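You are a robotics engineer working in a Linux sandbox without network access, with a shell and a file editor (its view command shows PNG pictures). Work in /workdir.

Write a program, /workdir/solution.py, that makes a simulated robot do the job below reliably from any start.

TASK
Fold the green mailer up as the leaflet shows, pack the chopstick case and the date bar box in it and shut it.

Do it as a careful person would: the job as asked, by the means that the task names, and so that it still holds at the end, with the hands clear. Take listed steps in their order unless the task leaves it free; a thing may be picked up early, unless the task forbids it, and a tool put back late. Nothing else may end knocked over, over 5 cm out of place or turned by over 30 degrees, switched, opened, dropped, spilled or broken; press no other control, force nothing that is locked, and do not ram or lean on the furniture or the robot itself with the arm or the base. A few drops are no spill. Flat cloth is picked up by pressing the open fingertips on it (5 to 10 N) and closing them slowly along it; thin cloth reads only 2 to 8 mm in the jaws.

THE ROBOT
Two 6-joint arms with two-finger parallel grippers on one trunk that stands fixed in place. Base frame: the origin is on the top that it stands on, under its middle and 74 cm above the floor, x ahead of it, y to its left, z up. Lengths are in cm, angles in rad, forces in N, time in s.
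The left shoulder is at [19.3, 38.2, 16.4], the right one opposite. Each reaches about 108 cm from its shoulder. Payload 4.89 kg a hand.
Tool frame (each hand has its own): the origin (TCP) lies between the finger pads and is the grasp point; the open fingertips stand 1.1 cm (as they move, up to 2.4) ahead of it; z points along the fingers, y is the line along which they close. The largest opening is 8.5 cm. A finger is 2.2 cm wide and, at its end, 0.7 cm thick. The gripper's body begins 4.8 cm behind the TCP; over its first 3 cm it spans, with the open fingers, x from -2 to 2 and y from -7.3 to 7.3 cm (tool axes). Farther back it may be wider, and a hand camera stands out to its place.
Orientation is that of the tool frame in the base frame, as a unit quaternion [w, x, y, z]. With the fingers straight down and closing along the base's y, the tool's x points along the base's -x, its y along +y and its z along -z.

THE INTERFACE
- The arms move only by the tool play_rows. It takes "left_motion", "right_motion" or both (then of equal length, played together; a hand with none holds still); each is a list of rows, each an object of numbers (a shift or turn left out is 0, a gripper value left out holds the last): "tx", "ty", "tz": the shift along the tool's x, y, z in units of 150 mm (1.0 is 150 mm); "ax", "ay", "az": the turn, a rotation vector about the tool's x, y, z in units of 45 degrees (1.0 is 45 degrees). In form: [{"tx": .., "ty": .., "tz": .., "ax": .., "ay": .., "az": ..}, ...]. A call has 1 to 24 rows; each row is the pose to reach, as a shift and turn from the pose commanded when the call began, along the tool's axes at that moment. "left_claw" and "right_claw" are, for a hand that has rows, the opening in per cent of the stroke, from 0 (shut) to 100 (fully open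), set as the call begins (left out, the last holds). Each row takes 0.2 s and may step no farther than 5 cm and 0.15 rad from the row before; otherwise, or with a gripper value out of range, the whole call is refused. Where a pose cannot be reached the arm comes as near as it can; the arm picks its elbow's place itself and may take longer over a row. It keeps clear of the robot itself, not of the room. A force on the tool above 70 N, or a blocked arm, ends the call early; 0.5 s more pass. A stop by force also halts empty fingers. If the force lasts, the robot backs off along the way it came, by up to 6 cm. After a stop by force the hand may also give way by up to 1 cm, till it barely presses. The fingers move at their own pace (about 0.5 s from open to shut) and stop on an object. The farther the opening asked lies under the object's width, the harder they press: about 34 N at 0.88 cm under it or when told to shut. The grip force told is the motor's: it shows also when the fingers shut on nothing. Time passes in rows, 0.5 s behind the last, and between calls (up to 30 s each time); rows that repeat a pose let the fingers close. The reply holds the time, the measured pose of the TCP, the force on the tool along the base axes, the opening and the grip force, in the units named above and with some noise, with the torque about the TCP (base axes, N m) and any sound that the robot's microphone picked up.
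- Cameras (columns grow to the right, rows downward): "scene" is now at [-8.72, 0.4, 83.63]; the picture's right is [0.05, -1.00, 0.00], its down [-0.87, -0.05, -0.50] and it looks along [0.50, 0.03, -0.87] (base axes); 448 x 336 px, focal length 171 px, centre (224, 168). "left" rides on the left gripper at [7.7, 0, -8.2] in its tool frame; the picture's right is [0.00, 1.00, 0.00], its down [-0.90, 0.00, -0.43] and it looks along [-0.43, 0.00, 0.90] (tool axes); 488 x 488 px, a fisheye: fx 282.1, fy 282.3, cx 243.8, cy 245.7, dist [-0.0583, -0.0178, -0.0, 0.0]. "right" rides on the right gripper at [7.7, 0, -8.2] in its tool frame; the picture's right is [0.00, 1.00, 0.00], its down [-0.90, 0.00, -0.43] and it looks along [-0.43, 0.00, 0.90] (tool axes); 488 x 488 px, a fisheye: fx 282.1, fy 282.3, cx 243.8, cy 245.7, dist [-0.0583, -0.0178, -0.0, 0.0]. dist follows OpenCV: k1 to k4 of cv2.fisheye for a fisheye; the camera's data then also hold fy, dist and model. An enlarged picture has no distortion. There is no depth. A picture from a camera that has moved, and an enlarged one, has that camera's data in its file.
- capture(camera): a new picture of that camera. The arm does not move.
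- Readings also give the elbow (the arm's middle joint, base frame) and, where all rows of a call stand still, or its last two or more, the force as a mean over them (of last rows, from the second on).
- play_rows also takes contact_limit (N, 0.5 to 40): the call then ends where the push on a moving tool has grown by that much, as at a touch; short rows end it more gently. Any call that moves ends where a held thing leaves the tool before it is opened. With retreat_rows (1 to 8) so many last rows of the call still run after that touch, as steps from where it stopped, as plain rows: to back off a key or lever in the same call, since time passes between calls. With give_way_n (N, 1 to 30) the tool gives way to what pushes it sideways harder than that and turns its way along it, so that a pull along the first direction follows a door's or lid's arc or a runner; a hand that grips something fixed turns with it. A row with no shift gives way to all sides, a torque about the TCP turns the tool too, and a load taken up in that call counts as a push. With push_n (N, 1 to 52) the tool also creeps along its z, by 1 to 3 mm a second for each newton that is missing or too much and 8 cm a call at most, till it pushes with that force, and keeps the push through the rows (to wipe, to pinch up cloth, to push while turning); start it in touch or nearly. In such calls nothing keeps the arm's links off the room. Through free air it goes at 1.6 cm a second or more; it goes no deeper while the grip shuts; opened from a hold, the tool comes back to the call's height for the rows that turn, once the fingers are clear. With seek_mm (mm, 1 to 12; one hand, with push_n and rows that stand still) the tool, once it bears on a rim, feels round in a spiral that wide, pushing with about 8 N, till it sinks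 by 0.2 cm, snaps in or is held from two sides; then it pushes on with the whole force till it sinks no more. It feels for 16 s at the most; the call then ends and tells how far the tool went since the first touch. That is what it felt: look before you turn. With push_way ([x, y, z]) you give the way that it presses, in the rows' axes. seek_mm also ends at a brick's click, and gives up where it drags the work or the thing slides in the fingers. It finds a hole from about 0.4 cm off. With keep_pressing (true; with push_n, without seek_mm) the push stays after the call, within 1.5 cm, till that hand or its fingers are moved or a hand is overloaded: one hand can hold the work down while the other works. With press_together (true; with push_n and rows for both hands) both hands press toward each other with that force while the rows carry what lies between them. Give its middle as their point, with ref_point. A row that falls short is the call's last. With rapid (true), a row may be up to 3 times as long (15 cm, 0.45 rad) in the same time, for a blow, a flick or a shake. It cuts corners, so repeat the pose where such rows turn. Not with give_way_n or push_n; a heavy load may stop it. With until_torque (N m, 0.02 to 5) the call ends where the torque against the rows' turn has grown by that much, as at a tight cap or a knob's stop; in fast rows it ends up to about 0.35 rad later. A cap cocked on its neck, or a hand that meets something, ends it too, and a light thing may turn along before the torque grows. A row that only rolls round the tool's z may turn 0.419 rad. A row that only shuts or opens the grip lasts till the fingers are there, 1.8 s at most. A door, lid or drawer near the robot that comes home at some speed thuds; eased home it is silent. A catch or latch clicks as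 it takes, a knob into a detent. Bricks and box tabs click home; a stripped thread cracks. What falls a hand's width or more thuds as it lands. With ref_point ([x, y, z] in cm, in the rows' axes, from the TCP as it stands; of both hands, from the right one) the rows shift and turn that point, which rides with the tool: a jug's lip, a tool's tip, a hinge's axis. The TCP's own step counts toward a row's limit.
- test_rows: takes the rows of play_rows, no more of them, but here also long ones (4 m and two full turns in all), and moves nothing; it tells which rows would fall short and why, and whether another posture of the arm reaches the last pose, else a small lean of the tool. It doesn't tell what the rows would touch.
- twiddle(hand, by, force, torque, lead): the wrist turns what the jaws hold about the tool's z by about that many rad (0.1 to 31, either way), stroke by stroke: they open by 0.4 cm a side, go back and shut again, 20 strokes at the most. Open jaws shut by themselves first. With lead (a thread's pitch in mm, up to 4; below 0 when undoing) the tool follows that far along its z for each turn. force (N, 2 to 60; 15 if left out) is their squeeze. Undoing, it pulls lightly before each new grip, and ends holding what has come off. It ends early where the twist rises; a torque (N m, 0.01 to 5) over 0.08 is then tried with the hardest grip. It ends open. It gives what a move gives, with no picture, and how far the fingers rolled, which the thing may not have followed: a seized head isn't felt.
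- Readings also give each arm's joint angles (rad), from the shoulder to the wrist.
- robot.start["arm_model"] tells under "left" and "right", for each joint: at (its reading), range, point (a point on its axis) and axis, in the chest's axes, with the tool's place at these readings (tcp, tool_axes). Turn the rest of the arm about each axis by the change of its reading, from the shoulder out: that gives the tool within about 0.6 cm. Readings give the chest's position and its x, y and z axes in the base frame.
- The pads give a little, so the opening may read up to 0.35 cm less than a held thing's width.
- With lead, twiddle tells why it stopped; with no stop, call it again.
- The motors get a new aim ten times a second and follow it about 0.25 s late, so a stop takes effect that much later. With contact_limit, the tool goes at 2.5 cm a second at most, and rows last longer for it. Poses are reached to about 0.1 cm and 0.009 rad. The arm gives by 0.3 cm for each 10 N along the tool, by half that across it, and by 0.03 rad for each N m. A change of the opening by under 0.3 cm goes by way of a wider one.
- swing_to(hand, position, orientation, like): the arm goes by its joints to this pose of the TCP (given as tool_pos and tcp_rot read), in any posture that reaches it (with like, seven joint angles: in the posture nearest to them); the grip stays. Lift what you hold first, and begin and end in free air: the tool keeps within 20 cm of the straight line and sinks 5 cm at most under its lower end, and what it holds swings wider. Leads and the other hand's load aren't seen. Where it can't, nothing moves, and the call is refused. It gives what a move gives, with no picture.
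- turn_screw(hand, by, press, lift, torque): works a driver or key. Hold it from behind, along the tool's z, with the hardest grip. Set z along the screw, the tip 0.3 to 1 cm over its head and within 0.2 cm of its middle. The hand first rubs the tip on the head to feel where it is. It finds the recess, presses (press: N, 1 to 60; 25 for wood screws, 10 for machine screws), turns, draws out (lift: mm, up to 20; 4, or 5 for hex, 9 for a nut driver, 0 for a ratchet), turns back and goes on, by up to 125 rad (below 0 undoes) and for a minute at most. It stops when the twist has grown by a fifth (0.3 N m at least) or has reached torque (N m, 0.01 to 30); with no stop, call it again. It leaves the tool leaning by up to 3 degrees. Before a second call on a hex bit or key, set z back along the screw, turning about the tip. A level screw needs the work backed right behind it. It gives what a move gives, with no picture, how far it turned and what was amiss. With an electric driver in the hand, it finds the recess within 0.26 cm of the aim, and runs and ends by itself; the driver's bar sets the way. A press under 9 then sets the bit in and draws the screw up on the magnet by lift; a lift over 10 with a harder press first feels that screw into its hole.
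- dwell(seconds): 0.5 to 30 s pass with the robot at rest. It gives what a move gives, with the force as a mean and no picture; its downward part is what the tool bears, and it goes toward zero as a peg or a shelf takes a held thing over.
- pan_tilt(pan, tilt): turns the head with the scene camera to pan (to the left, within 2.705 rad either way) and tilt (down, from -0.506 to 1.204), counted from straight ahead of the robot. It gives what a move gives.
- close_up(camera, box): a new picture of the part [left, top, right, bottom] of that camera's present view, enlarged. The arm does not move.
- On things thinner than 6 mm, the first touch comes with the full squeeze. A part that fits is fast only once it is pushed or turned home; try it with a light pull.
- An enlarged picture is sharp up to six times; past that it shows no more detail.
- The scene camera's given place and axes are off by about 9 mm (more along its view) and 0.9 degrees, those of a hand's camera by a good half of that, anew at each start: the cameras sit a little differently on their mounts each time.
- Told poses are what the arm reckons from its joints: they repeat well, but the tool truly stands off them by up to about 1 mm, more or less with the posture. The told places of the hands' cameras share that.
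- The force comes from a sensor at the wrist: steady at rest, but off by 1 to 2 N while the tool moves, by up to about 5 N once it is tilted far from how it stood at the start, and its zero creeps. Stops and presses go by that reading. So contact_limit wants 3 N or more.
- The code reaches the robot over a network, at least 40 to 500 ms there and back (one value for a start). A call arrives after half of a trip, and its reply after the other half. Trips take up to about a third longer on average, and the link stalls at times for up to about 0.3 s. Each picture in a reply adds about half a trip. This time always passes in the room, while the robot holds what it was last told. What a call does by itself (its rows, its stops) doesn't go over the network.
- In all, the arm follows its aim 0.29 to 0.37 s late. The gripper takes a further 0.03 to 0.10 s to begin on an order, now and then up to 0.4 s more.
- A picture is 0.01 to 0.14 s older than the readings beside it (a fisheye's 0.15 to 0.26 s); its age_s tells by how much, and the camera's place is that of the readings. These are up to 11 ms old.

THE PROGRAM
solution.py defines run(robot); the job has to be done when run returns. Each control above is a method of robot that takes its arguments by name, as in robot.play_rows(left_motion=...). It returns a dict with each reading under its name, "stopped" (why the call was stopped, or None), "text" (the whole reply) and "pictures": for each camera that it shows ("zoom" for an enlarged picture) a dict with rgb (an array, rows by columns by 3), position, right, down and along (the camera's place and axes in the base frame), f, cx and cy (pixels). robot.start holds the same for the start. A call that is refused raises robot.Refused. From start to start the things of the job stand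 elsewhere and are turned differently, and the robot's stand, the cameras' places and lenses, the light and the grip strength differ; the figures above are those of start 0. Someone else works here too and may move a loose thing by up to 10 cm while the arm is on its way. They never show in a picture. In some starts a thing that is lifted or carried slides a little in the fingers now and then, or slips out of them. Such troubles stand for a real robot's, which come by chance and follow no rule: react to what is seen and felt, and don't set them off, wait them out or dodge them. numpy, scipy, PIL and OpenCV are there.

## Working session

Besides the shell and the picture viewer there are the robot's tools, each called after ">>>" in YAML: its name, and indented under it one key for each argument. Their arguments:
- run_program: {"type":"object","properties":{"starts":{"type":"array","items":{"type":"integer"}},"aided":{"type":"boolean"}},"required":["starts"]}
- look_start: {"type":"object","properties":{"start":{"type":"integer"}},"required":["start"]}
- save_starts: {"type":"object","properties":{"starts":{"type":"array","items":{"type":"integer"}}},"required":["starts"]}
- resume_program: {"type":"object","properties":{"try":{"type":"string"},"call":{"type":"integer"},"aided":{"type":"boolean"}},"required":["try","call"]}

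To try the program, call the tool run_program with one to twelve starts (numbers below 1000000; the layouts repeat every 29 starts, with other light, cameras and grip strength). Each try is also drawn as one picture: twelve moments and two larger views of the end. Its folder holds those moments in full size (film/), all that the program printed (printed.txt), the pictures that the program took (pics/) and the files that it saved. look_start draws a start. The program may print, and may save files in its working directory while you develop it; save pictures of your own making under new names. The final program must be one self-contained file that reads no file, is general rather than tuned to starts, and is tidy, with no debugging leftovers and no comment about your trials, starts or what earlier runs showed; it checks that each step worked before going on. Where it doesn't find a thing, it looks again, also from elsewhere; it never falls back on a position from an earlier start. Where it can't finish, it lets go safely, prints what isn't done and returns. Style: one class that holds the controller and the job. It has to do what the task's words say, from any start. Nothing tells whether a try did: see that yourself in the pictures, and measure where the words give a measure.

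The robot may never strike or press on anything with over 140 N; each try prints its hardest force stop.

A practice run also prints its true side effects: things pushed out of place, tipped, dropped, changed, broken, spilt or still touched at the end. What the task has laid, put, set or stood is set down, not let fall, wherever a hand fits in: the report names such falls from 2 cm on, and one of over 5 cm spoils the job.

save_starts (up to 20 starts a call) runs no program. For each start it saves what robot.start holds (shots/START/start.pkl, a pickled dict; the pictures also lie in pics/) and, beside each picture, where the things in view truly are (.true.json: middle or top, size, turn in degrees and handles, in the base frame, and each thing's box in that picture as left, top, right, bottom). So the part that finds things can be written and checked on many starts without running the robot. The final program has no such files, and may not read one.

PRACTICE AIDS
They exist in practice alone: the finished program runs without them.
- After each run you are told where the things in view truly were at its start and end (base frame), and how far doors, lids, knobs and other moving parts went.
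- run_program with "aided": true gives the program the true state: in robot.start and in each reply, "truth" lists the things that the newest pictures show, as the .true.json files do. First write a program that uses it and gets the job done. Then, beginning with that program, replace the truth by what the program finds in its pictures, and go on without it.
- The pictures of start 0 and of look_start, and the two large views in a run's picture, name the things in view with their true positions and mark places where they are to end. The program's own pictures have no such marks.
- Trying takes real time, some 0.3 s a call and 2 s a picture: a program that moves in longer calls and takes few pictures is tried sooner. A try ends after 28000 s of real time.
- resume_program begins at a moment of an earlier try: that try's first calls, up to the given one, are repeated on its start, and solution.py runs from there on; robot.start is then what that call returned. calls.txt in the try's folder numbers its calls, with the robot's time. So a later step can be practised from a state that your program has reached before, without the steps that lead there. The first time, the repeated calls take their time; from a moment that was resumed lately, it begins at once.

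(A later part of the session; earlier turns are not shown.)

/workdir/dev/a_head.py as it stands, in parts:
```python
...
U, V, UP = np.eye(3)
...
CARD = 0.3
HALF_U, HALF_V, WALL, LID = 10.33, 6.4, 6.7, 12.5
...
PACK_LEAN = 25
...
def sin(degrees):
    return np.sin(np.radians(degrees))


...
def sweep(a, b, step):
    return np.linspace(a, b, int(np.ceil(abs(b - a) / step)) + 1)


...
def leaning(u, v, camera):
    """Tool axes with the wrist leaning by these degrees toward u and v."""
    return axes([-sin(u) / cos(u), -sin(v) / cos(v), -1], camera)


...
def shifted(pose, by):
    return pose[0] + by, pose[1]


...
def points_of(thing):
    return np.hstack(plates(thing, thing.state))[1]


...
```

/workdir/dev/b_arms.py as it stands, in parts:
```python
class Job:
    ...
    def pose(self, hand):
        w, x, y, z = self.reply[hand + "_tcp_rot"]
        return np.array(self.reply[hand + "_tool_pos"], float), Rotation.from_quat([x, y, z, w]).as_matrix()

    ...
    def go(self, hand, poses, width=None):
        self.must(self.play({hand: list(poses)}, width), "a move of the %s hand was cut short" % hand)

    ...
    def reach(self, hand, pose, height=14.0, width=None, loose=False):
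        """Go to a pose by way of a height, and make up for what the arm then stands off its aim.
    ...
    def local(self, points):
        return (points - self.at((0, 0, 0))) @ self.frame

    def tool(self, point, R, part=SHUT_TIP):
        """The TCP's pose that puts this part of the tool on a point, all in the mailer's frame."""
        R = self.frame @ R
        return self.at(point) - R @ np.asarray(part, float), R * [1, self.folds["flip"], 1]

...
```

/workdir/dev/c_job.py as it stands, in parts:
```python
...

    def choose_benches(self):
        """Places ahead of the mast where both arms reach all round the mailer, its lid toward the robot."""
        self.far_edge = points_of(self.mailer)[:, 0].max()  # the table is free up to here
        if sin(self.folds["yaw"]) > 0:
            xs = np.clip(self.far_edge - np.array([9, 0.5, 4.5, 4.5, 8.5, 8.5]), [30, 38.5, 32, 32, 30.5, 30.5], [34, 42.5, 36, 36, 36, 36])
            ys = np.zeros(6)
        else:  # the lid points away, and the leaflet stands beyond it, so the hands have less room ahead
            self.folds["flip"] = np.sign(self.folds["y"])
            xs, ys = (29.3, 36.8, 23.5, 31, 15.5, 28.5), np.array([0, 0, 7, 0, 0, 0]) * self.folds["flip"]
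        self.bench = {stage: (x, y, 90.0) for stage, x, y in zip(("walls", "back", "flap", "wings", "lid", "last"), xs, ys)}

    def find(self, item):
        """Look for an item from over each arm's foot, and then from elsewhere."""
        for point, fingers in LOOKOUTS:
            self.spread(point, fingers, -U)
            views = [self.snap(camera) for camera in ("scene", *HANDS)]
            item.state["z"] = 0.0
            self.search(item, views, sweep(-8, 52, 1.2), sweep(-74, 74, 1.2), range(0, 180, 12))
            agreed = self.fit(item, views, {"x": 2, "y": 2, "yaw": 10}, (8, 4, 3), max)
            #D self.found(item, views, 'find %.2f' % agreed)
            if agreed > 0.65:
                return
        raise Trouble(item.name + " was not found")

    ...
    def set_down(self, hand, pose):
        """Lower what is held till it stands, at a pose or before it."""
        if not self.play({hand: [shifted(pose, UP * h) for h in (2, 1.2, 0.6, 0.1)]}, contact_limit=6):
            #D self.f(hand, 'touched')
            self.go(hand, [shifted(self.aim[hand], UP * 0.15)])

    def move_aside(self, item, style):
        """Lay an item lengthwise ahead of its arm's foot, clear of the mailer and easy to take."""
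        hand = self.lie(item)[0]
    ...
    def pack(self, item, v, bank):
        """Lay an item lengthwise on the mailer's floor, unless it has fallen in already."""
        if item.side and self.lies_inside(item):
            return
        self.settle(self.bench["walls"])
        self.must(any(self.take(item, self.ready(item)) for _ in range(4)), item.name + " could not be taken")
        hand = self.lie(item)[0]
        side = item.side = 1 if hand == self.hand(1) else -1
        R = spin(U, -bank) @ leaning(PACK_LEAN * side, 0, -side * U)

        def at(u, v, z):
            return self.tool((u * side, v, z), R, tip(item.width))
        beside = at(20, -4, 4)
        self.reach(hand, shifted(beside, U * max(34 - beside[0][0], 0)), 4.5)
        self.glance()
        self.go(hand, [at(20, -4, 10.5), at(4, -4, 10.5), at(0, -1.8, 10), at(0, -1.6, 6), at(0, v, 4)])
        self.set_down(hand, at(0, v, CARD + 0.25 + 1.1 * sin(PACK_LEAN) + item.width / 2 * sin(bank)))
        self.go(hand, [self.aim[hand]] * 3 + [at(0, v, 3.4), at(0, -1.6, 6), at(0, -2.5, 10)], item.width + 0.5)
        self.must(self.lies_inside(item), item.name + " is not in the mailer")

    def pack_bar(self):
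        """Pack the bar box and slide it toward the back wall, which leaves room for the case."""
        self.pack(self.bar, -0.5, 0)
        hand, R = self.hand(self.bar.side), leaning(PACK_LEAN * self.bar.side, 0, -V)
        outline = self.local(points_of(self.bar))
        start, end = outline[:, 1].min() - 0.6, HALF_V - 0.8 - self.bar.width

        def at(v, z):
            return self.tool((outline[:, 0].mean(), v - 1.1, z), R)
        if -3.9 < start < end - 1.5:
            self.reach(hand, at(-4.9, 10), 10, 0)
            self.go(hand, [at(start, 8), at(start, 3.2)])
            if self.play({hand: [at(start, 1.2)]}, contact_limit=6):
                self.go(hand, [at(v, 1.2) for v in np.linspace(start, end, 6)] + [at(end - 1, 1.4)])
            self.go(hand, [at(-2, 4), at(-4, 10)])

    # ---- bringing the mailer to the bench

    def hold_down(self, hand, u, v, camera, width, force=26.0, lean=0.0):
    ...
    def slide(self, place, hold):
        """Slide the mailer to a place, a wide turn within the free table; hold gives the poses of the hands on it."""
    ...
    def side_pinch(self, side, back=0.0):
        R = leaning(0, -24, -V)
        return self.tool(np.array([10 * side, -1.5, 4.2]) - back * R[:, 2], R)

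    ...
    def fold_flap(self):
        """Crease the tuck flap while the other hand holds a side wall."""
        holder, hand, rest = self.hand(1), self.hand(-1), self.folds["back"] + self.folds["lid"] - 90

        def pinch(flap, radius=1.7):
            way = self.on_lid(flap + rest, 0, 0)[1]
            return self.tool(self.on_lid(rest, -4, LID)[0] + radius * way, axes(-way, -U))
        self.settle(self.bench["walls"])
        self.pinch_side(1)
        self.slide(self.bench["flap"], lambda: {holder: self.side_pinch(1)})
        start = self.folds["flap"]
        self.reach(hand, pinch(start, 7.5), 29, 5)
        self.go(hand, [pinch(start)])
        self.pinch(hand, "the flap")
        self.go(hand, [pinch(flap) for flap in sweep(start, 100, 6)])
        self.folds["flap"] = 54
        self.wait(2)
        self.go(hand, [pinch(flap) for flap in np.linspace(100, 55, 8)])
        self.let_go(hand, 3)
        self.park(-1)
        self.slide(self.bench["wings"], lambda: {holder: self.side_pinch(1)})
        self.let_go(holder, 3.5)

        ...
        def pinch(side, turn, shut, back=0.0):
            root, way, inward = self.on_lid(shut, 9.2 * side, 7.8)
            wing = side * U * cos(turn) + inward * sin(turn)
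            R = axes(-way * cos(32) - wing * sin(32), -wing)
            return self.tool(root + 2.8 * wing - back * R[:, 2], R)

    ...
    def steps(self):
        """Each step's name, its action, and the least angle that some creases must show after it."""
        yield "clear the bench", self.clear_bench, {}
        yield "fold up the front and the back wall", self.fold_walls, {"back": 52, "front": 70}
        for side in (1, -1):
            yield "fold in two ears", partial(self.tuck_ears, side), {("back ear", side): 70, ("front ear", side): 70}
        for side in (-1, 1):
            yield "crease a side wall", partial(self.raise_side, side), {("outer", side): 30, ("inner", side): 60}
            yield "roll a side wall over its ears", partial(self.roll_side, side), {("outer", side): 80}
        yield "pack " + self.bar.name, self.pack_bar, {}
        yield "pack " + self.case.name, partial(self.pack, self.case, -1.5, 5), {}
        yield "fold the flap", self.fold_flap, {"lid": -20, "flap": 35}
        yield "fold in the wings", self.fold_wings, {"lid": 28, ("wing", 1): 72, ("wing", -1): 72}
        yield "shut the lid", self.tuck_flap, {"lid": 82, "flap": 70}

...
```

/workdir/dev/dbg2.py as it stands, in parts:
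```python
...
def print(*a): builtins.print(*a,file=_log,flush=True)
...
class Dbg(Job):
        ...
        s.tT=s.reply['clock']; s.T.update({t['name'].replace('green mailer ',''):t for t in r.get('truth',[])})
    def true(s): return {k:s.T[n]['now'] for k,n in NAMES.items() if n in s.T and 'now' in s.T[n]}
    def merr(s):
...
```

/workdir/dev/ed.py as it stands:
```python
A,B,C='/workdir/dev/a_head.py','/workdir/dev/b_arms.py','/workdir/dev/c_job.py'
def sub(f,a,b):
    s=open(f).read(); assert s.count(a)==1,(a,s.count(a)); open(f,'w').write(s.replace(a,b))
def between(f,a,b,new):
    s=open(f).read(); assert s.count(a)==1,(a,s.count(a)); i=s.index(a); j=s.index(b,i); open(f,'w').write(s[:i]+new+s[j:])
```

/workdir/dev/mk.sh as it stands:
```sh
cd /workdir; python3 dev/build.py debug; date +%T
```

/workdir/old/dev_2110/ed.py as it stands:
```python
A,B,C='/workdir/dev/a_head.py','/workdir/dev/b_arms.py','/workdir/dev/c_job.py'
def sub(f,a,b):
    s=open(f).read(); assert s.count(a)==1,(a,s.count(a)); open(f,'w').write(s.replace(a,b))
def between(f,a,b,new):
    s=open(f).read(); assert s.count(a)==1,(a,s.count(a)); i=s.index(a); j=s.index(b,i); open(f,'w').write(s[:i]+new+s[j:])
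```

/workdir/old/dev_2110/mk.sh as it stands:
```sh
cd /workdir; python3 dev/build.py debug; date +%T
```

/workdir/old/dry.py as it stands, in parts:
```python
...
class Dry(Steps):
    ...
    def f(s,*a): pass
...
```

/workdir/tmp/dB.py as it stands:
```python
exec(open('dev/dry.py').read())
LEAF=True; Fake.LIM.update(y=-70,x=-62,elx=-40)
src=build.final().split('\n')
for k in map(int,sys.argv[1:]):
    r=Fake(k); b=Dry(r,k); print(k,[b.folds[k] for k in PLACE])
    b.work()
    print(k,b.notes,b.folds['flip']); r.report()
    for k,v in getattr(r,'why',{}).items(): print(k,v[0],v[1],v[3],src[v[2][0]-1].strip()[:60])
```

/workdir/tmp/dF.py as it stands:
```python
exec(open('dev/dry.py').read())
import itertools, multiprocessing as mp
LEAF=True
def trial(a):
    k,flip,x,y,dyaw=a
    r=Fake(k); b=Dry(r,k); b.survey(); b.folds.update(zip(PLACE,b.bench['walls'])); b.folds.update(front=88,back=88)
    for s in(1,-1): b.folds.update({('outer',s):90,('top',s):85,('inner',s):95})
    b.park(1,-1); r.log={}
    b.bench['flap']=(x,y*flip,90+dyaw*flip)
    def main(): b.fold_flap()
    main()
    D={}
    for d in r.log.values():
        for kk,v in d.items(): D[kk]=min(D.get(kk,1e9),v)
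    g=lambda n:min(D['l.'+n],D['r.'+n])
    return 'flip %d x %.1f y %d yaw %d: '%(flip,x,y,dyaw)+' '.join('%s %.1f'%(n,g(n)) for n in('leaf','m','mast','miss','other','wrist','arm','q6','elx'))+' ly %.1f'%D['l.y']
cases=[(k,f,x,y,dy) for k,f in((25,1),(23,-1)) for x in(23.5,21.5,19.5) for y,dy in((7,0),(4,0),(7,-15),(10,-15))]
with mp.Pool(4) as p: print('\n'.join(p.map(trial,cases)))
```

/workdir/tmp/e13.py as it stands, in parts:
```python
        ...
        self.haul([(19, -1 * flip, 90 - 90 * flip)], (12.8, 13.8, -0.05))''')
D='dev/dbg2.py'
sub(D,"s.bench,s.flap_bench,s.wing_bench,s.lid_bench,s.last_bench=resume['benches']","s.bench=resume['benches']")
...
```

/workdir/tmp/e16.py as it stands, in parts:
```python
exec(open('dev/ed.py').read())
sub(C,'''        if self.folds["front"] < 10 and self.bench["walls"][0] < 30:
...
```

```bash
cd /workdir && python3 - <<'E'
exec(open('dev/ed.py').read())
between(C,"    def choose_benches(self):","    def find(self, item):",'''    def choose_benches(self):
        """Places ahead of the mast where both arms reach all round the mailer, its lid toward the robot."""
        stages = "walls", "back", "flap up", "flap down", "wings", "lid", "last"
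        self.far_edge = points_of(self.mailer)[:, 0].max()  # the table is free up to here
        if sin(self.folds["yaw"]) > 0:
            xs = np.clip(self.far_edge - np.array([9, 0.5, 4.5, 4.5, 4.5, 8.5, 8.5]),
                         [30, 38.5, 32, 32, 32, 30.5, 30.5], [34, 42.5, 36, 36, 36, 36, 36])
            ys = np.zeros(len(stages))
        else:  # the lid points away, and the leaflet stands beyond it, so the hands have less room ahead
            self.folds["flip"] = np.sign(self.folds["y"])
            xs, ys = (29.3, 36.8, 23.5, 17.5, 31, 15.5, 28.5), np.array([0, 0, 7, 7, 0, 0, 0]) * self.folds["flip"]
        self.bench = {stage: (x, y, 90.0) for stage, x, y in zip(stages, xs, ys)}

''')
sub(C,'''        self.slide(self.bench["flap"], lambda: {holder: self.side_pinch(1)})
''','''        self.slide(self.bench["flap up"], lambda: {holder: self.side_pinch(1)})
''')
sub(C,'''        self.go(hand, [pinch(flap) for flap in sweep(start, 100, 6)])
''','''        self.go(hand, [pinch(flap) for flap in sweep(start, 50, 6)])
        self.slide(self.bench["flap down"], lambda: {holder: self.side_pinch(1), hand: pinch(50)})
        self.go(hand, [pinch(flap) for flap in sweep(50, 100, 6)])
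''')
sub(C,'''        """Lower what is held till it stands, at a pose or before it."""
''','''        """Lower what is held till it stands, at a pose or before it. Gives how far over that pose the hand ends."""
''')
sub(C,'''            self.go(hand, [shifted(self.aim[hand], UP * 0.15)])

''','''            self.go(hand, [shifted(self.aim[hand], UP * 0.15)])
        return self.aim[hand][0][2] - pose[0][2]

''')
sub(C,'''        self.set_down(hand, at(0, v, CARD + 0.25 + 1.1 * sin(PACK_LEAN) + item.width / 2 * sin(bank)))
''','''        for v in (v, v - 0.6):  # nearer the front, if a finger has landed on the other item
            if self.set_down(hand, at(0, v, CARD + 0.25 + 1.1 * sin(PACK_LEAN) + item.width / 2 * sin(bank))) < 0.7:
                break
        #D self.f(hand, 'laid')
''')
between(C,"    def pack_bar(self):","    # ---- bringing the mailer",'''    def pack_bar(self):
        """Pack the bar box and slide it up to the back wall, which leaves room for the case."""
        self.pack(self.bar, -0.5, 0)
        side, outline = self.bar.side, self.local(points_of(self.bar))
        hand, start, end = self.hand(side), outline[:, 1].min() - 0.6, HALF_V + 0.3 - self.bar.width

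        def at(v, z):
            """The shut fingers in front of v, the wrist staying between the front wall and the lid."""
            return self.tool((outline[:, 0].mean(), v - 1.1, z), leaning(PACK_LEAN * side, -2.8 * (v + 1), -V))
        if -4.2 < start < end - 1.2:
            self.reach(hand, at(start, 10), 10, 0)
            self.go(hand, [at(start, 6), at(start, 3.2)])
            if self.set_down(hand, at(start, 1.1)) < 0.7:
                self.go(hand, [at(v, 1.4) for v in sweep(start, end, 0.8)] + [at(end, 1.4), at(end - 1, 1.6)])
            #D self.f(hand, 'slid from %.1f' % start)
            self.go(hand, [shifted(self.aim[hand], UP * 2.5), at(-2.5, 10)])

''')
sub(C,"partial(self.pack, self.case, -1.5, 5)","partial(self.pack, self.case, -1.4, 5)")
E
sed -n '/def choose_benches/,/def find/p;/def set_down/,/def move_aside/p;/def pack_bar/,/# ---- bringing/p' dev/c_job.py | head -70; python3 tmp/dB.py 23 25 | grep -E "^2|^ +2[0-9]|^ +3[0-9]|'2[1-9]:" | cut -c1-170; cat tmp/dall.sh
```

```text
    def choose_benches(self):
        """Places ahead of the mast where both arms reach all round the mailer, its lid toward the robot."""
        stages = "walls", "back", "flap up", "flap down", "wings", "lid", "last"
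        self.far_edge = points_of(self.mailer)[:, 0].max()  # the table is free up to here
        if sin(self.folds["yaw"]) > 0:
            xs = np.clip(self.far_edge - np.array([9, 0.5, 4.5, 4.5, 4.5, 8.5, 8.5]),
                         [30, 38.5, 32, 32, 32, 30.5, 30.5], [34, 42.5, 36, 36, 36, 36, 36])
            ys = np.zeros(len(stages))
        else:  # the lid points away, and the leaflet stands beyond it, so the hands have less room ahead
            self.folds["flip"] = np.sign(self.folds["y"])
            xs, ys = (29.3, 36.8, 23.5, 17.5, 31, 15.5, 28.5), np.array([0, 0, 7, 7, 0, 0, 0]) * self.folds["flip"]
        self.bench = {stage: (x, y, 90.0) for stage, x, y in zip(stages, xs, ys)}

    def find(self, item):
    def set_down(self, hand, pose):
        """Lower what is held till it stands, at a pose or before it. Gives how far over that pose the hand ends."""
        if not self.play({hand: [shifted(pose, UP * h) for h in (2, 1.2, 0.6, 0.1)]}, contact_limit=6):
            #D self.f(hand, 'touched')
            self.go(hand, [shifted(self.aim[hand], UP * 0.15)])
        return self.aim[hand][0][2] - pose[0][2]

    def move_aside(self, item, style):
    def pack_bar(self):
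        """Pack the bar box and slide it up to the back wall, which leaves room for the case."""
        self.pack(self.bar, -0.5, 0)
        side, outline = self.bar.side, self.local(points_of(self.bar))
        hand, start, end = self.hand(side), outline[:, 1].min() - 0.6, HALF_V + 0.3 - self.bar.width

        def at(v, z):
            """The shut fingers in front of v, the wrist staying between the front wall and the lid."""
            return self.tool((outline[:, 0].mean(), v - 1.1, z), leaning(PACK_LEAN * side, -2.8 * (v + 1), -V))
        if -4.2 < start < end - 1.2:
            self.reach(hand, at(start, 10), 10, 0)
            self.go(hand, [at(start, 6), at(start, 3.2)])
            if self.set_down(hand, at(start, 1.1)) < 0.7:
                self.go(hand, [at(v, 1.4) for v in sweep(start, end, 0.8)] + [at(end, 1.4), at(end - 1, 1.6)])
            #D self.f(hand, 'slid from %.1f' % start)
            self.go(hand, [shifted(self.aim[hand], UP * 2.5), at(-2.5, 10)])

    # ---- bringing the mailer to the bench
23 [11.6, -23.3, -94.0]
23 [('r', array([20., 17., 71.]), (25, 0)), 35] -1.0
   27:fold_wings r.leaf 0.9 l.leaf 0.9
   28:park r.leaf 1.6 l.leaf 1.6
   29:tuck_flap r.m 1.1
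('23:pack', 'y') -47.7 [28. 48. 32.] [30. 35.  6.] self.must(any(self.take(item, self.ready(item)) for _ in ran
('25:fold_flap', 'y') -49.0 [-2. 49. 57.] [25.  6. 29.] self.reach(hand, pinch(start, 7.5), 29, 5)
('27:fold_wings', 'l') 0.9 (24, array([50., 11., 20.])) [24. 12. 13.] self.go_both({self.hand(side): [shifted(self.aim[self.hand(s
('27:fold_wings', 'r') 0.9 (24, array([ 50., -11.,  20.])) [ 24. -12.  13.] self.go_both({self.hand(side): [shifted(self.aim[self.hand(s
('28:park', 'r') 1.6 (24, array([ 50., -15.,  21.])) [ 24. -16.  14.] self.go(hand, self.over(hand, [pose], 14), 0)
('28:park', 'l') 1.6 (24, array([50., 15., 21.])) [24. 16. 14.] self.go(hand, self.over(hand, [pose], 14), 0)
25 [12.1, 18.0, -99.0]
25 [('y', array([ 29.,  -9., -10.]), (25, 0)), -35] 1.0
   27:fold_wings l.leaf 0.9 r.leaf 0.9
   28:park l.leaf 1.6 r.leaf 1.6
   29:tuck_flap l.m 1.1
('27:fold_wings', 'l') 0.9 (24, array([50., 11., 20.])) [24. 12. 13.] self.go_both({self.hand(side): [shifted(self.aim[self.hand(s
('27:fold_wings', 'r') 0.9 (24, array([ 50., -11.,  20.])) [ 24. -12.  13.] self.go_both({self.hand(side): [shifted(self.aim[self.hand(s
('28:park', 'l') 1.6 (24, array([50., 15., 21.])) [24. 16. 14.] self.go(hand, self.over(hand, [pose], 14), 0)
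('28:park', 'r') 1.6 (24, array([ 50., -15.,  21.])) [ 24. -16.  14.] self.go(hand, self.over(hand, [pose], 14), 0)
cd /workdir; python3 tmp/d8.py 0 1 2 3 4 5 6 7 8 9 10 11 12 > tmp/o1.txt 2>&1 & python3 tmp/d8.py 13 14 16 17 18 19 20 21 22 24 26 27 28 > tmp/o2.txt 2>&1; wait; cat tmp/o1.txt tmp/o2.txt | grep -v -E "fold_back l.elx -21.. l.y -60..$|tuck_ears ..m 1..$|fold_flap r.x -6...$|fold_wings l.elx -2... l.x -6... r.elx -2... r.x -6...$|2[0-9]:park l.x|2[0-9]:park l.elx -2...$|tuck_flap l.elx -2...$|   t " | sed -e 's/array//g' -e 's/  */ /g'
```

```bash
cd /workdir && python3 - <<'E'
s=open('tmp/dF.py').read()
s=s.replace("b.bench['flap']=","b.bench['flap down']=").replace("for x in(23.5,21.5,19.5) for y,dy in((7,0),(4,0),(7,-15),(10,-15))","for x in(17.5,) for y,dy in((7,0),)")
open('tmp/dF.py','w').write(s)
s=open('dev/dbg2.py').read()
if 'LEAFLET' not in s:
    s=s.replace("""    def true(s):""","""        t=s.T.get('leaflet')
        if t:
            old=getattr(s,'leaf',t['centre']); s.leaf=t['centre']
            if old!=s.leaf: print('!! LEAFLET t=%.0f'%s.tT,old,s.leaf)
    def true(s):""",1)
    open('dev/dbg2.py','w').write(s)
E
python3 tmp/dF.py; bash tmp/dall.sh | grep -E "pack|flap|Trouble|Stopped|Error" | cut -c1-140 | sort | uniq -c | sort -rn | head -20; bash dev/mk.sh < tmp/full.txt
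```

```text
flip 1 x 17.5 y 7 yaw 0: leaf 4.1 m 10.6 mast 12.0 miss -0.0 other 14.0 wrist 14.0 arm 29.1 q6 13.3 elx -11.6 ly -44.0
flip -1 x 17.5 y 7 yaw 0: leaf 4.1 m 10.6 mast 12.0 miss -0.0 other 14.0 wrist 14.0 arm 28.9 q6 13.3 elx -11.7 ly -48.8
      2  28:tuck_flap l.elx -19.4
      1  28:tuck_flap l.elx -19.8
      1  28:tuck_flap l.elx -19.6
      1  28:tuck_flap l.elx -18.6
      1  28:tuck_flap l.elx -18.1
      1  28:tuck_flap l.elx -17.8
      1  28:tuck_flap l.elx -17.2
      1  22:pack r.y -63.3
      1  22:pack r.y -61.4
      1  22:pack r.m 1.4 r.y -60.0
      1  22:pack r.m 1.4
      1  22:pack r.m 1.0
1447 lines
01:50:47
```

>>> run_program:
  starts: [1007,1009,1010,1011,141,160,116,117,118,119,120,121]
  aided: true

```text
start 1007: the program ran to its end; ended at 717 s after 417 calls; force stops 0; side effects: none; picture: runs/052_start1007/film.png
truly, at the start (base frame, cm): green mailer middle [26.3, 6.7, 0.2], turned 76.0 degrees; chopstick case middle [3.9, -20.8, 1.0], turned -32.0 degrees; green mailer inside top [25.9, 6.8, 0.3], turned 76.0 degrees; date bar box middle [24.3, 36.4, 1.0], turned -160.0 degrees; green mailer front wall middle [35.7, 4.3, 0.2], turned to 0.0 degrees (shut 90.0, open 0.0); green mailer left front ear middle [32.4, -8.2, 0.2], turned to -0.0 degrees (shut 90.0, open 0.0); green mailer right front ear middle [38.7, 16.8, 0.2], turned to -0.0 degrees (shut 90.0, open 0.0); green mailer left outer wall middle [22.9, -6.6, 0.2], turned to 0.0 degrees (shut 90.0, open 0.0); green mailer left wall top middle [22.0, -10.2, 0.2], turned to 0.0 degrees (shut 90.0, open 0.0); green mailer right outer wall middle [29.6, 20.0, 0.2], turned to 0.0 degrees (shut 90.0, open 0.0); green mailer left inner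 wall middle [21.1, -13.7, 0.2], turned to 0.0 degrees (shut 90.0, open 0.0); green mailer right wall top middle [30.5, 23.5, 0.2], turned to 0.0 degrees (shut 90.0, open 0.0); green mailer back wall middle [16.8, 9.0, 0.2], turned to -0.0 degrees (shut 90.0, open 0.0); green mailer right inner wall middle [31.4, 27.0, 0.2], turned to 0.0 degrees (shut 90.0, open 0.0); green mailer left back ear middle [13.8, -3.5, 0.2], turned to 0.0 degrees (shut 90.0, open 0.0); green mailer right back ear middle [20.1, 21.5, 0.2], turned to 0.0 degrees (shut 90.0, open 0.0)
truly, at the end (base frame, cm): green mailer right wall top middle [33.9, 10.3, 6.9], turned to 90.7 degrees (shut 90.0, open 0.0); green mailer left wall top middle [32.4, -9.7, 6.9], turned to 90.8 degrees (shut 90.0, open 0.0); green mailer right outer wall middle [34.0, 10.6, 3.5], turned to 89.6 degrees (shut 90.0, open 0.0); green mailer right lid wing middle [33.7, 9.6, 4.1], turned to 88.1 degrees (shut 90.0, open 0.0); green mailer right inner wall middle [33.9, 10.0, 3.5], turned to 89.6 degrees (shut 90.0, open 0.0); green mailer left outer wall middle [32.3, -10.0, 3.5], turned to 89.6 degrees (shut 90.0, open 0.0); green mailer left lid wing middle [32.2, -9.0, 4.1], turned to 88.1 degrees (shut 90.0, open 0.0); green mailer left inner wall middle [32.4, -9.4, 3.5], turned to 89.6 degrees (shut 90.0, open 0.0); green mailer lid middle [33.0, 0.3, 6.6], turned to 92.5 degrees (shut 90.0, open 0.0); green mailer front wall middle [39.7, -0.2, 3.5], turned to 87.8 degrees (shut 90.0, open 0.0); green mailer tuck flap middle [39.2, -0.2, 3.4], turned to 87.0 degrees (shut 90.0, open 0.0); green mailer back wall middle [26.7, 0.8, 3.5], turned to 89.7 degrees (shut 90.0, open 0.0)
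truly, parts that move: green mailer front wall turns from 90 (shut) to 0 (open) degrees: 0 at the start, 0 to 140.3 on the way, 87.8 at the end; green mailer left front ear turns from 90 (shut) to 0 (open) degrees: -0 at the start, -11 to 159.3 on the way, 89.7 at the end; green mailer right front ear turns from 90 (shut) to 0 (open) degrees: -0 at the start, -11 to 159 on the way, 89.5 at the end; green mailer left outer wall turns from 90 (shut) to 0 (open) degrees: 0 at the start, -0.1 to 90.5 on the way, 89.6 at the end; green mailer left wall top turns from 90 (shut) to 0 (open) degrees: 0 at the start, 0 to 96.7 on the way, 90.8 at the end; green mailer right outer wall turns from 90 (shut) to 0 (open) degrees: 0 at the start, -0.1 to 90.5 on the way, 89.6 at the end; green mailer left inner wall turns from 90 (shut) to 0 (open) degrees: 0 at the start, 0 to 154.2 on the way, 89.6 at the end; green mailer right wall top turns from 90 (shut) to 0 (open) degrees: 0 at the start, -0.1 to 96.7 on the way, 90.7 at the end

start 1009: the program ran to its end; ended at 847 s after 451 calls; force stops 0; side effects: none; picture: runs/052_start1009/film.png
truly, at the start (base frame, cm): green mailer middle [11.6, -23.3, 0.2], turned -94.0 degrees; chopstick case middle [20.2, 17.4, 1.0], turned 71.0 degrees; green mailer inside top [12.0, -23.4, 0.3], turned -94.0 degrees; date bar box middle [25.2, -52.0, 1.0], turned 32.0 degrees; leaflet middle [55.1, -20.4, 13.3], turned -89.0 degrees; green mailer tuck flap middle [40.1, -25.4, 0.2], turned to -0.0 degrees (shut 90.0, open 0.0); green mailer left lid wing middle [31.8, -13.1, 0.2], turned to 0.0 degrees (shut 90.0, open 0.0); green mailer lid middle [30.9, -24.7, 0.2], turned to -0.0 degrees (shut 90.0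, open 0.0); green mailer left back ear middle [22.1, -11.2, 0.2], turned to 0.0 degrees (shut 90.0, open 0.0); lid middle [57.5, -111.0, 10.7], turned -102.0 degrees; green mailer right lid wing middle [30.1, -36.4, 0.2], turned to 0.0 degrees (shut 90.0, open 0.0); green mailer back wall middle [21.3, -24.0, 0.2], turned to -0.0 degrees (shut 90.0, open 0.0)
truly, at the end (base frame, cm): green mailer left wall top middle [29.2, -10.1, 6.9], turned to 89.8 degrees (shut 90.0, open 0.0); green mailer right wall top middle [28.0, 9.9, 6.9], turned to 89.8 degrees (shut 90.0, open 0.0); green mailer left outer wall middle [29.2, -10.4, 3.5], turned to 89.6 degrees (shut 90.0, open 0.0); green mailer left lid wing middle [28.7, -9.4, 4.1], turned to 88.1 degrees (shut 90.0, open 0.0); green mailer left inner wall middle [29.2, -9.8, 3.6], turned to 90.6 degrees (shut 90.0, open 0.0); green mailer right outer wall middle [28.0, 10.2, 3.5], turned to 89.6 degrees (shut 90.0, open 0.0); green mailer right inner wall middle [28.0, 9.6, 3.6], turned to 90.6 degrees (shut 90.0, open 0.0); green mailer right lid wing middle [27.6, 9.2, 4.1], turned to 88.1 degrees (shut 90.0, open 0.0); leaflet middle [55.1, -20.4, 13.3], turned -89.0 degrees; green mailer front wall middle [35.1, 0.3, 3.5], turned to 89.1 degrees (shut 90.0, open 0.0); green mailer lid middle [28.1, -0.1, 6.6], turned to 95.0 degrees (shut 90.0, open 0.0); green mailer tuck flap middle [34.5, 0.3, 3.4], turned to 84.2 degrees (shut 90.0, open 0.0); green mailer back wall middle [22.1, -0.5, 3.5], turned to 87.1 degrees (shut 90.0, open 0.0); mug middle [57.5, 37.0, 4.8], turned -102.0 degrees
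truly, parts that move: green mailer tuck flap turns from 90 (shut) to 0 (open) degrees: -0 at the start, -1 to 106.2 on the way, 84.2 at the end; green mailer left lid wing turns from 90 (shut) to 0 (open) degrees: 0 at the start, -3.6 to 96.7 on the way, 88.1 at the end; green mailer lid turns from 90 (shut) to 0 (open) degrees: -0 at the start, -0.5 to 96.4 on the way, 95 at the end; green mailer left back ear turns from 90 (shut) to 0 (open) degrees: 0 at the start, 0 to 151.1 on the way, 89.6 at the end; green mailer right lid wing turns from 90 (shut) to 0 (open) degrees: 0 at the start, -3.6 to 95 on the way, 88.1 at the end; green mailer back wall turns from 90 (shut) to 0 (open) degrees: -0 at the start, -0 to 125.7 on the way, 87.1 at the end; green mailer right back ear turns from 90 (shut) to 0 (open) degrees: 0 at the start, 0 to 151.6 on the way, 89.5 at the end; green mailer right outer wall turns from 90 (shut) to 0 (open) degrees: 0 at the start, -0.1 to 90.4 on the way, 89.6 at the end

start 1010: the program ran to its end; ended at 774 s after 447 calls; force stops 0; side effects: none; picture: runs/052_start1010/film.png
truly, at the start (base frame, cm): green mailer middle [24.5, 3.3, 0.2], turned 106.0 degrees; chopstick case middle [18.0, -32.3, 1.0], turned -108.0 degrees; green mailer inside top [24.1, 3.2, 0.3], turned 106.0 degrees; date bar box middle [22.3, 44.1, 1.0], turned 2.0 degrees; green mailer left front ear middle [37.3, -6.3, 0.2], turned to -0.0 degrees (shut 90.0, open 0.0); green mailer left inner wall middle [30.4, -16.9, 0.2], turned to 0.0 degrees (shut 90.0, open 0.0); green mailer left wall top middle [29.4, -13.4, 0.2], turned to 0.0 degrees (shut 90.0, open 0.0); green mailer left outer wall middle [28.3, -9.9, 0.2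], turned to 0.0 degrees (shut 90.0, open 0.0); green mailer front wall middle [33.8, 6.0, 0.2], turned to 0.0 degrees (shut 90.0, open 0.0); orange lipstick middle [15.0, 117.0, 3.2], turned 90.0 degrees
truly, at the end (base frame, cm): green mailer right wall top middle [32.0, 10.1, 6.8], turned to 91.1 degrees (shut 90.0, open 0.0); green mailer left wall top middle [31.2, -9.9, 6.8], turned to 91.1 degrees (shut 90.0, open 0.0); green mailer right outer wall middle [32.1, 10.4, 3.5], turned to 89.6 degrees (shut 90.0, open 0.0); green mailer right lid wing middle [31.8, 9.4, 4.1], turned to 88.1 degrees (shut 90.0, open 0.0); green mailer right inner wall middle [32.0, 9.8, 3.5], turned to 89.3 degrees (shut 90.0, open 0.0); green mailer left outer wall middle [31.2, -10.3, 3.5], turned to 89.6 degrees (shut 90.0, open 0.0); green mailer left lid wing middle [31.0, -9.2, 4.1], turned to 88.1 degrees (shut 90.0, open 0.0); green mailer left inner wall middle [31.2, -9.6, 3.5], turned to 89.3 degrees (shut 90.0, open 0.0); green mailer lid middle [31.4, 0.1, 6.6], turned to 92.7 degrees (shut 90.0, open 0.0); green mailer front wall middle [38.1, -0.2, 3.5], turned to 89.2 degrees (shut 90.0, open 0.0); green mailer tuck flap middle [37.7, -0.2, 3.4], turned to 86.7 degrees (shut 90.0, open 0.0); green mailer back wall middle [25.2, 0.4, 3.5], turned to 89.4 degrees (shut 90.0, open 0.0)
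truly, parts that move: green mailer left front ear turns from 90 (shut) to 0 (open) degrees: -0 at the start, -10.8 to 160.3 on the way, 89.5 at the end; green mailer left inner wall turns from 90 (shut) to 0 (open) degrees: 0 at the start, 0 to 154.2 on the way, 89.3 at the end; green mailer left wall top turns from 90 (shut) to 0 (open) degrees: 0 at the start, 0 to 96.7 on the way, 91.1 at the end; green mailer left outer wall turns from 90 (shut) to 0 (open) degrees: 0 at the start, -0.1 to 90.5 on the way, 89.6 at the end; green mailer front wall turns from 90 (shut) to 0 (open) degrees: 0 at the start, 0 to 140.2 on the way, 89.2 at the end; green mailer right front ear turns from 90 (shut) to 0 (open) degrees: -0 at the start, -10.8 to 159.3 on the way, 89.5 at the end; green mailer right inner wall turns from 90 (shut) to 0 (open) degrees: 0 at the start, 0 to 154.2 on the way, 89.3 at the end; green mailer right wall top turns from 90 (shut) to 0 (open) degrees: 0 at the start, 0 to 96.7 on the way, 91.1 at the end

start 1011: the program ran to its end; ended at 930 s after 509 calls; force stops 0; side effects: none; picture: runs/052_start1011/film.png
truly, at the start (base frame, cm): green mailer middle [12.1, 18.0, 0.2], turned -99.0 degrees; chopstick case middle [28.0, 48.7, 1.0], turned 2.0 degrees; green mailer inside top [12.4, 18.0, 0.3], turned -99.0 degrees; date bar box middle [28.9, -9.3, 1.0], turned -10.0 degrees; leaflet middle [54.8, 12.0, 13.3], turned -92.0 degrees; green mailer right lid wing middle [29.4, 3.5, 0.2], turned to 0.0 degrees (shut 90.0, open 0.0); green mailer tuck flap middle [40.3, 13.6, 0.2], turned to -0.0 degrees (shut 90.0, open 0.0); mug middle [57.5, 67.0, 4.8], turned -102.0 degrees; green mailer lid middle [31.2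, 15.0, 0.2], turned to -0.0 degrees (shut 90.0, open 0.0); green mailer right back ear middle [19.6, 3.8, 0.2], turned to 0.0 degrees (shut 90.0, open 0.0); green mailer back wall middle [21.7, 16.5, 0.2], turned to -0.0 degrees (shut 90.0, open 0.0); green mailer left lid wing middle [33.1, 26.6, 0.2], turned to 0.0 degrees (shut 90.0, open 0.0); green mailer right outer wall middle [9.9, 4.5, 0.2], turned to 0.0 degrees (shut 90.0, open 0.0); green mailer left back ear middle [23.5, 29.3, 0.2], turned to 0.0 degrees (shut 90.0, open 0.0); green mailer right wall top middle [9.4, 0.9, 0.2], turned to 0.0 degrees (shut 90.0, open 0.0); green mailer right inner wall middle [8.8, -2.7, 0.2], turned to 0.0 degrees (shut 90.0, open 0.0)
truly, at the end (base frame, cm): green mailer right wall top middle [29.0, 10.4, 6.8], turned to 91.0 degrees (shut 90.0, open 0.0); green mailer left wall top middle [27.7, -9.6, 6.9], turned to 90.9 degrees (shut 90.0, open 0.0); green mailer right outer wall middle [29.0, 10.7, 3.5], turned to 89.6 degrees (shut 90.0, open 0.0); green mailer right lid wing middle [28.9, 9.6, 4.1], turned to 88.1 degrees (shut 90.0, open 0.0); green mailer right inner wall middle [29.0, 10.0, 3.5], turned to 89.4 degrees (shut 90.0, open 0.0); green mailer left outer wall middle [27.7, -10.0, 3.5], turned to 89.6 degrees (shut 90.0, open 0.0); green mailer left lid wing middle [27.7, -8.9, 4.1], turned to 88.1 degrees (shut 90.0, open 0.0); green mailer left inner wall middle [27.8, -9.3, 3.5], turned to 89.5 degrees (shut 90.0, open 0.0); leaflet middle [54.8, 12.0, 13.3], turned -92.0 degrees; green mailer lid middle [28.3, 0.4, 6.6], turned to 91.3 degrees (shut 90.0, open 0.0); green mailer front wall middle [34.9, -0.1, 3.5], turned to 87.1 degrees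 (shut 90.0, open 0.0); green mailer tuck flap middle [34.5, 0.0, 3.4], turned to 88.2 degrees (shut 90.0, open 0.0); green mailer back wall middle [22.0, 0.8, 3.5], turned to 90.8 degrees (shut 90.0, open 0.0); chocolate bar middle [57.5, -41.0, 0.7], turned -78.0 degrees
truly, parts that move: green mailer right lid wing turns from 90 (shut) to 0 (open) degrees: 0 at the start, -9.6 to 96.2 on the way, 88.1 at the end; green mailer tuck flap turns from 90 (shut) to 0 (open) degrees: -0 at the start, -0.2 to 106.2 on the way, 88.2 at the end; green mailer lid turns from 90 (shut) to 0 (open) degrees: -0 at the start, -0.6 to 91.5 on the way, 91.3 at the end; green mailer right back ear turns from 90 (shut) to 0 (open) degrees: 0 at the start, 0 to 158.2 on the way, 89.5 at the end; green mailer back wall turns from 90 (shut) to 0 (open) degrees: -0 at the start, -0 to 125.6 on the way, 90.8 at the end; green mailer left lid wing turns from 90 (shut) to 0 (open) degrees: 0 at the start, -9.6 to 95.7 on the way, 88.1 at the end; green mailer right outer wall turns from 90 (shut) to 0 (open) degrees: 0 at the start, -0.1 to 90.5 on the way, 89.6 at the end; green mailer left back ear turns from 90 (shut) to 0 (open) degrees: 0 at the start, 0 to 150.6 on the way, 89.6 at the end

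start 141: the program ran to its end; ended at 847 s after 473 calls; force stops 0; side effects: none; picture: runs/052_start141/film.png
truly, at the start (base frame, cm): green mailer middle [12.1, 18.0, 0.2], turned -99.0 degrees; chopstick case middle [28.0, 48.7, 1.0], turned 2.0 degrees; green mailer inside top [12.4, 18.0, 0.3], turned -99.0 degrees; date bar box middle [28.9, -9.3, 1.0], turned -10.0 degrees; leaflet middle [54.8, 12.0, 13.3], turned -92.0 degrees; green mailer tuck flap middle [40.3, 13.6, 0.2], turned to -0.0 degrees (shut 90.0, open 0.0); green mailer right lid wing middle [29.4, 3.5, 0.2], turned to 0.0 degrees (shut 90.0, open 0.0); green mailer lid middle [31.2, 15.0, 0.2], turned to -0.0 degrees (shut 90.0, open 0.0); mug middle [57.5, 67.0, 4.8], turned -102.0 degrees; green mailer left lid wing middle [33.1, 26.6, 0.2], turned to 0.0 degrees (shut 90.0, open 0.0); green mailer right back ear middle [19.6, 3.8, 0.2], turned to 0.0 degrees (shut 90.0, open 0.0); green mailer back wall middle [21.7, 16.5, 0.2], turned to -0.0 degrees (shut 90.0, open 0.0); green mailer left back ear middle [23.5, 29.3, 0.2], turned to 0.0 degrees (shut 90.0, open 0.0); green mailer right outer wall middle [9.9, 4.5, 0.2], turned to 0.0 degrees (shut 90.0, open 0.0); green mailer right wall top middle [9.4, 0.9, 0.2], turned to 0.0 degrees (shut 90.0, open 0.0)
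truly, at the end (base frame, cm): green mailer right wall top middle [29.3, 10.3, 6.8], turned to 91.5 degrees (shut 90.0, open 0.0); green mailer left wall top middle [27.7, -9.6, 6.8], turned to 91.8 degrees (shut 90.0, open 0.0); green mailer right outer wall middle [29.3, 10.7, 3.5], turned to 89.6 degrees (shut 90.0, open 0.0); green mailer right lid wing middle [29.0, 9.6, 4.1], turned to 88.1 degrees (shut 90.0, open 0.0); green mailer right inner wall middle [29.2, 10.0, 3.5], turned to 88.9 degrees (shut 90.0, open 0.0); green mailer left outer wall middle [27.7, -10.0, 3.5], turned to 89.6 degrees (shut 90.0, open 0.0); green mailer left lid wing middle [27.6, -8.9, 4.1], turned to 88.1 degrees (shut 90.0, open 0.0); green mailer left inner wall middle [27.8, -9.3, 3.5], turned to 88.6 degrees (shut 90.0, open 0.0); leaflet middle [54.8, 12.0, 13.3], turned -92.0 degrees; green mailer lid middle [28.3, 0.4, 6.6], turned to 92.7 degrees (shut 90.0, open 0.0); green mailer front wall middle [35.0, -0.2, 3.5], turned to 87.3 degrees (shut 90.0, open 0.0); green mailer tuck flap middle [34.5, -0.1, 3.4], turned to 86.7 degrees (shut 90.0, open 0.0); green mailer back wall middle [22.1, 0.8, 3.5], turned to 89.4 degrees (shut 90.0, open 0.0); chocolate bar middle [57.5, -41.0, 0.7], turned -78.0 degrees
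truly, parts that move: green mailer tuck flap turns from 90 (shut) to 0 (open) degrees: -0 at the start, -0.7 to 105.5 on the way, 86.7 at the end; green mailer right lid wing turns from 90 (shut) to 0 (open) degrees: 0 at the start, -10.4 to 95.6 on the way, 88.1 at the end; green mailer lid turns from 90 (shut) to 0 (open) degrees: -0 at the start, -0.2 to 92.8 on the way, 92.7 at the end; green mailer left lid wing turns from 90 (shut) to 0 (open) degrees: 0 at the start, -10.3 to 96.2 on the way, 88.1 at the end; green mailer right back ear turns from 90 (shut) to 0 (open) degrees: 0 at the start, 0 to 157.9 on the way, 89.5 at the end; green mailer back wall turns from 90 (shut) to 0 (open) degrees: -0 at the start, -0.1 to 125.1 on the way, 89.4 at the end; green mailer left back ear turns from 90 (shut) to 0 (open) degrees: 0 at the start, 0 to 157.4 on the way, 89.6 at the end; green mailer right outer wall turns from 90 (shut) to 0 (open) degrees: 0 at the start, -0.1 to 90.5 on the way, 89.6 at the end

start 160: the program ran to its end; ended at 969 s after 473 calls; force stops 0; side effects: none; picture: runs/052_start160/film.png
truly, at the start (base frame, cm): green mailer middle [10.0, -17.4, 0.2], turned -99.0 degrees; chopstick case middle [23.6, 12.8, 1.0], turned -168.0 degrees; green mailer inside top [10.4, -17.4, 0.3], turned -99.0 degrees; date bar box middle [19.9, -43.7, 1.0], turned 68.0 degrees; leaflet middle [53.7, -24.9, 13.3], turned -94.0 degrees; green mailer tuck flap middle [38.2, -21.9, 0.2], turned to -0.0 degrees (shut 90.0, open 0.0); green mailer left lid wing middle [31.1, -8.9, 0.2], turned to 0.0 degrees (shut 90.0, open 0.0); green mailer lid middle [29.1, -20.4, 0.2], turned to -0.0 degrees (shut 90.0, open 0.0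); green mailer left back ear middle [21.6, -6.2, 0.2], turned to 0.0 degrees (shut 90.0, open 0.0); lid middle [57.5, -111.0, 10.7], turned -102.0 degrees
truly, at the end (base frame, cm): green mailer left wall top middle [29.1, -10.2, 6.8], turned to 91.2 degrees (shut 90.0, open 0.0); green mailer right wall top middle [27.4, 9.7, 6.8], turned to 91.4 degrees (shut 90.0, open 0.0); green mailer left outer wall middle [29.2, -10.6, 3.5], turned to 89.6 degrees (shut 90.0, open 0.0); green mailer left lid wing middle [29.0, -9.5, 4.1], turned to 88.1 degrees (shut 90.0, open 0.0); green mailer left inner wall middle [29.1, -9.9, 3.5], turned to 89.2 degrees (shut 90.0, open 0.0); green mailer right outer wall middle [27.4, 10.1, 3.5], turned to 89.6 degrees (shut 90.0, open 0.0); green mailer right lid wing middle [27.4, 9.0, 4.1], turned to 88.1 degrees (shut 90.0, open 0.0); leaflet middle [53.7, -24.9, 13.3], turned -94.0 degrees; green mailer right inner wall middle [27.4, 9.4, 3.5], turned to 89.0 degrees (shut 90.0, open 0.0); green mailer lid middle [28.2, -0.3, 6.6], turned to 91.7 degrees (shut 90.0, open 0.0); green mailer front wall middle [34.8, 0.3, 3.5], turned to 86.9 degrees (shut 90.0, open 0.0); green mailer tuck flap middle [34.4, 0.3, 3.4], turned to 87.8 degrees (shut 90.0, open 0.0); green mailer back wall middle [21.9, -0.8, 3.5], turned to 90.5 degrees (shut 90.0, open 0.0); mug middle [57.5, 37.0, 4.8], turned -102.0 degrees
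truly, parts that move: green mailer tuck flap turns from 90 (shut) to 0 (open) degrees: -0 at the start, -0.1 to 107.5 on the way, 87.8 at the end; green mailer left lid wing turns from 90 (shut) to 0 (open) degrees: 0 at the start, -9.5 to 95.4 on the way, 88.1 at the end; green mailer lid turns from 90 (shut) to 0 (open) degrees: -0 at the start, -0.5 to 91.7 on the way, 91.7 at the end; green mailer left back ear turns from 90 (shut) to 0 (open) degrees: 0 at the start, 0 to 158.8 on the way, 89.5 at the end; green mailer right lid wing turns from 90 (shut) to 0 (open) degrees: 0 at the start, -9.6 to 96.3 on the way, 88.1 at the end; green mailer right back ear turns from 90 (shut) to 0 (open) degrees: 0 at the start, 0 to 158.5 on the way, 89.6 at the end; green mailer back wall turns from 90 (shut) to 0 (open) degrees: -0 at the start, -0 to 125.9 on the way, 90.5 at the end; green mailer right outer wall turns from 90 (shut) to 0 (open) degrees: 0 at the start, -0.1 to 90.4 on the way, 89.6 at the end

start 116: the program ran to its end; ended at 767 s after 420 calls; force stops 0; side effects: none; picture: runs/052_start116/film.png
truly, at the start (base frame, cm): green mailer middle [25.3, 2.1, 0.2], turned 79.0 degrees; chopstick case middle [20.5, -36.6, 1.0], turned 145.0 degrees; green mailer inside top [24.9, 2.2, 0.3], turned 79.0 degrees; date bar box middle [19.1, 33.5, 1.0], turned 45.0 degrees; green mailer left front ear middle [32.4, -12.4, 0.2], turned to -0.0 degrees (shut 90.0, open 0.0); green mailer front wall middle [34.9, 0.3, 0.2], turned to 0.0 degrees (shut 90.0, open 0.0); green mailer left wall top middle [22.1, -15.0, 0.2], turned to 0.0 degrees (shut 90.0, open 0.0); green mailer left inner wall middle [21.4, -18.6, 0.2],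 turned to 0.0 degrees (shut 90.0, open 0.0); green mailer left outer wall middle [22.8, -11.4, 0.2], turned to 0.0 degrees (shut 90.0, open 0.0)
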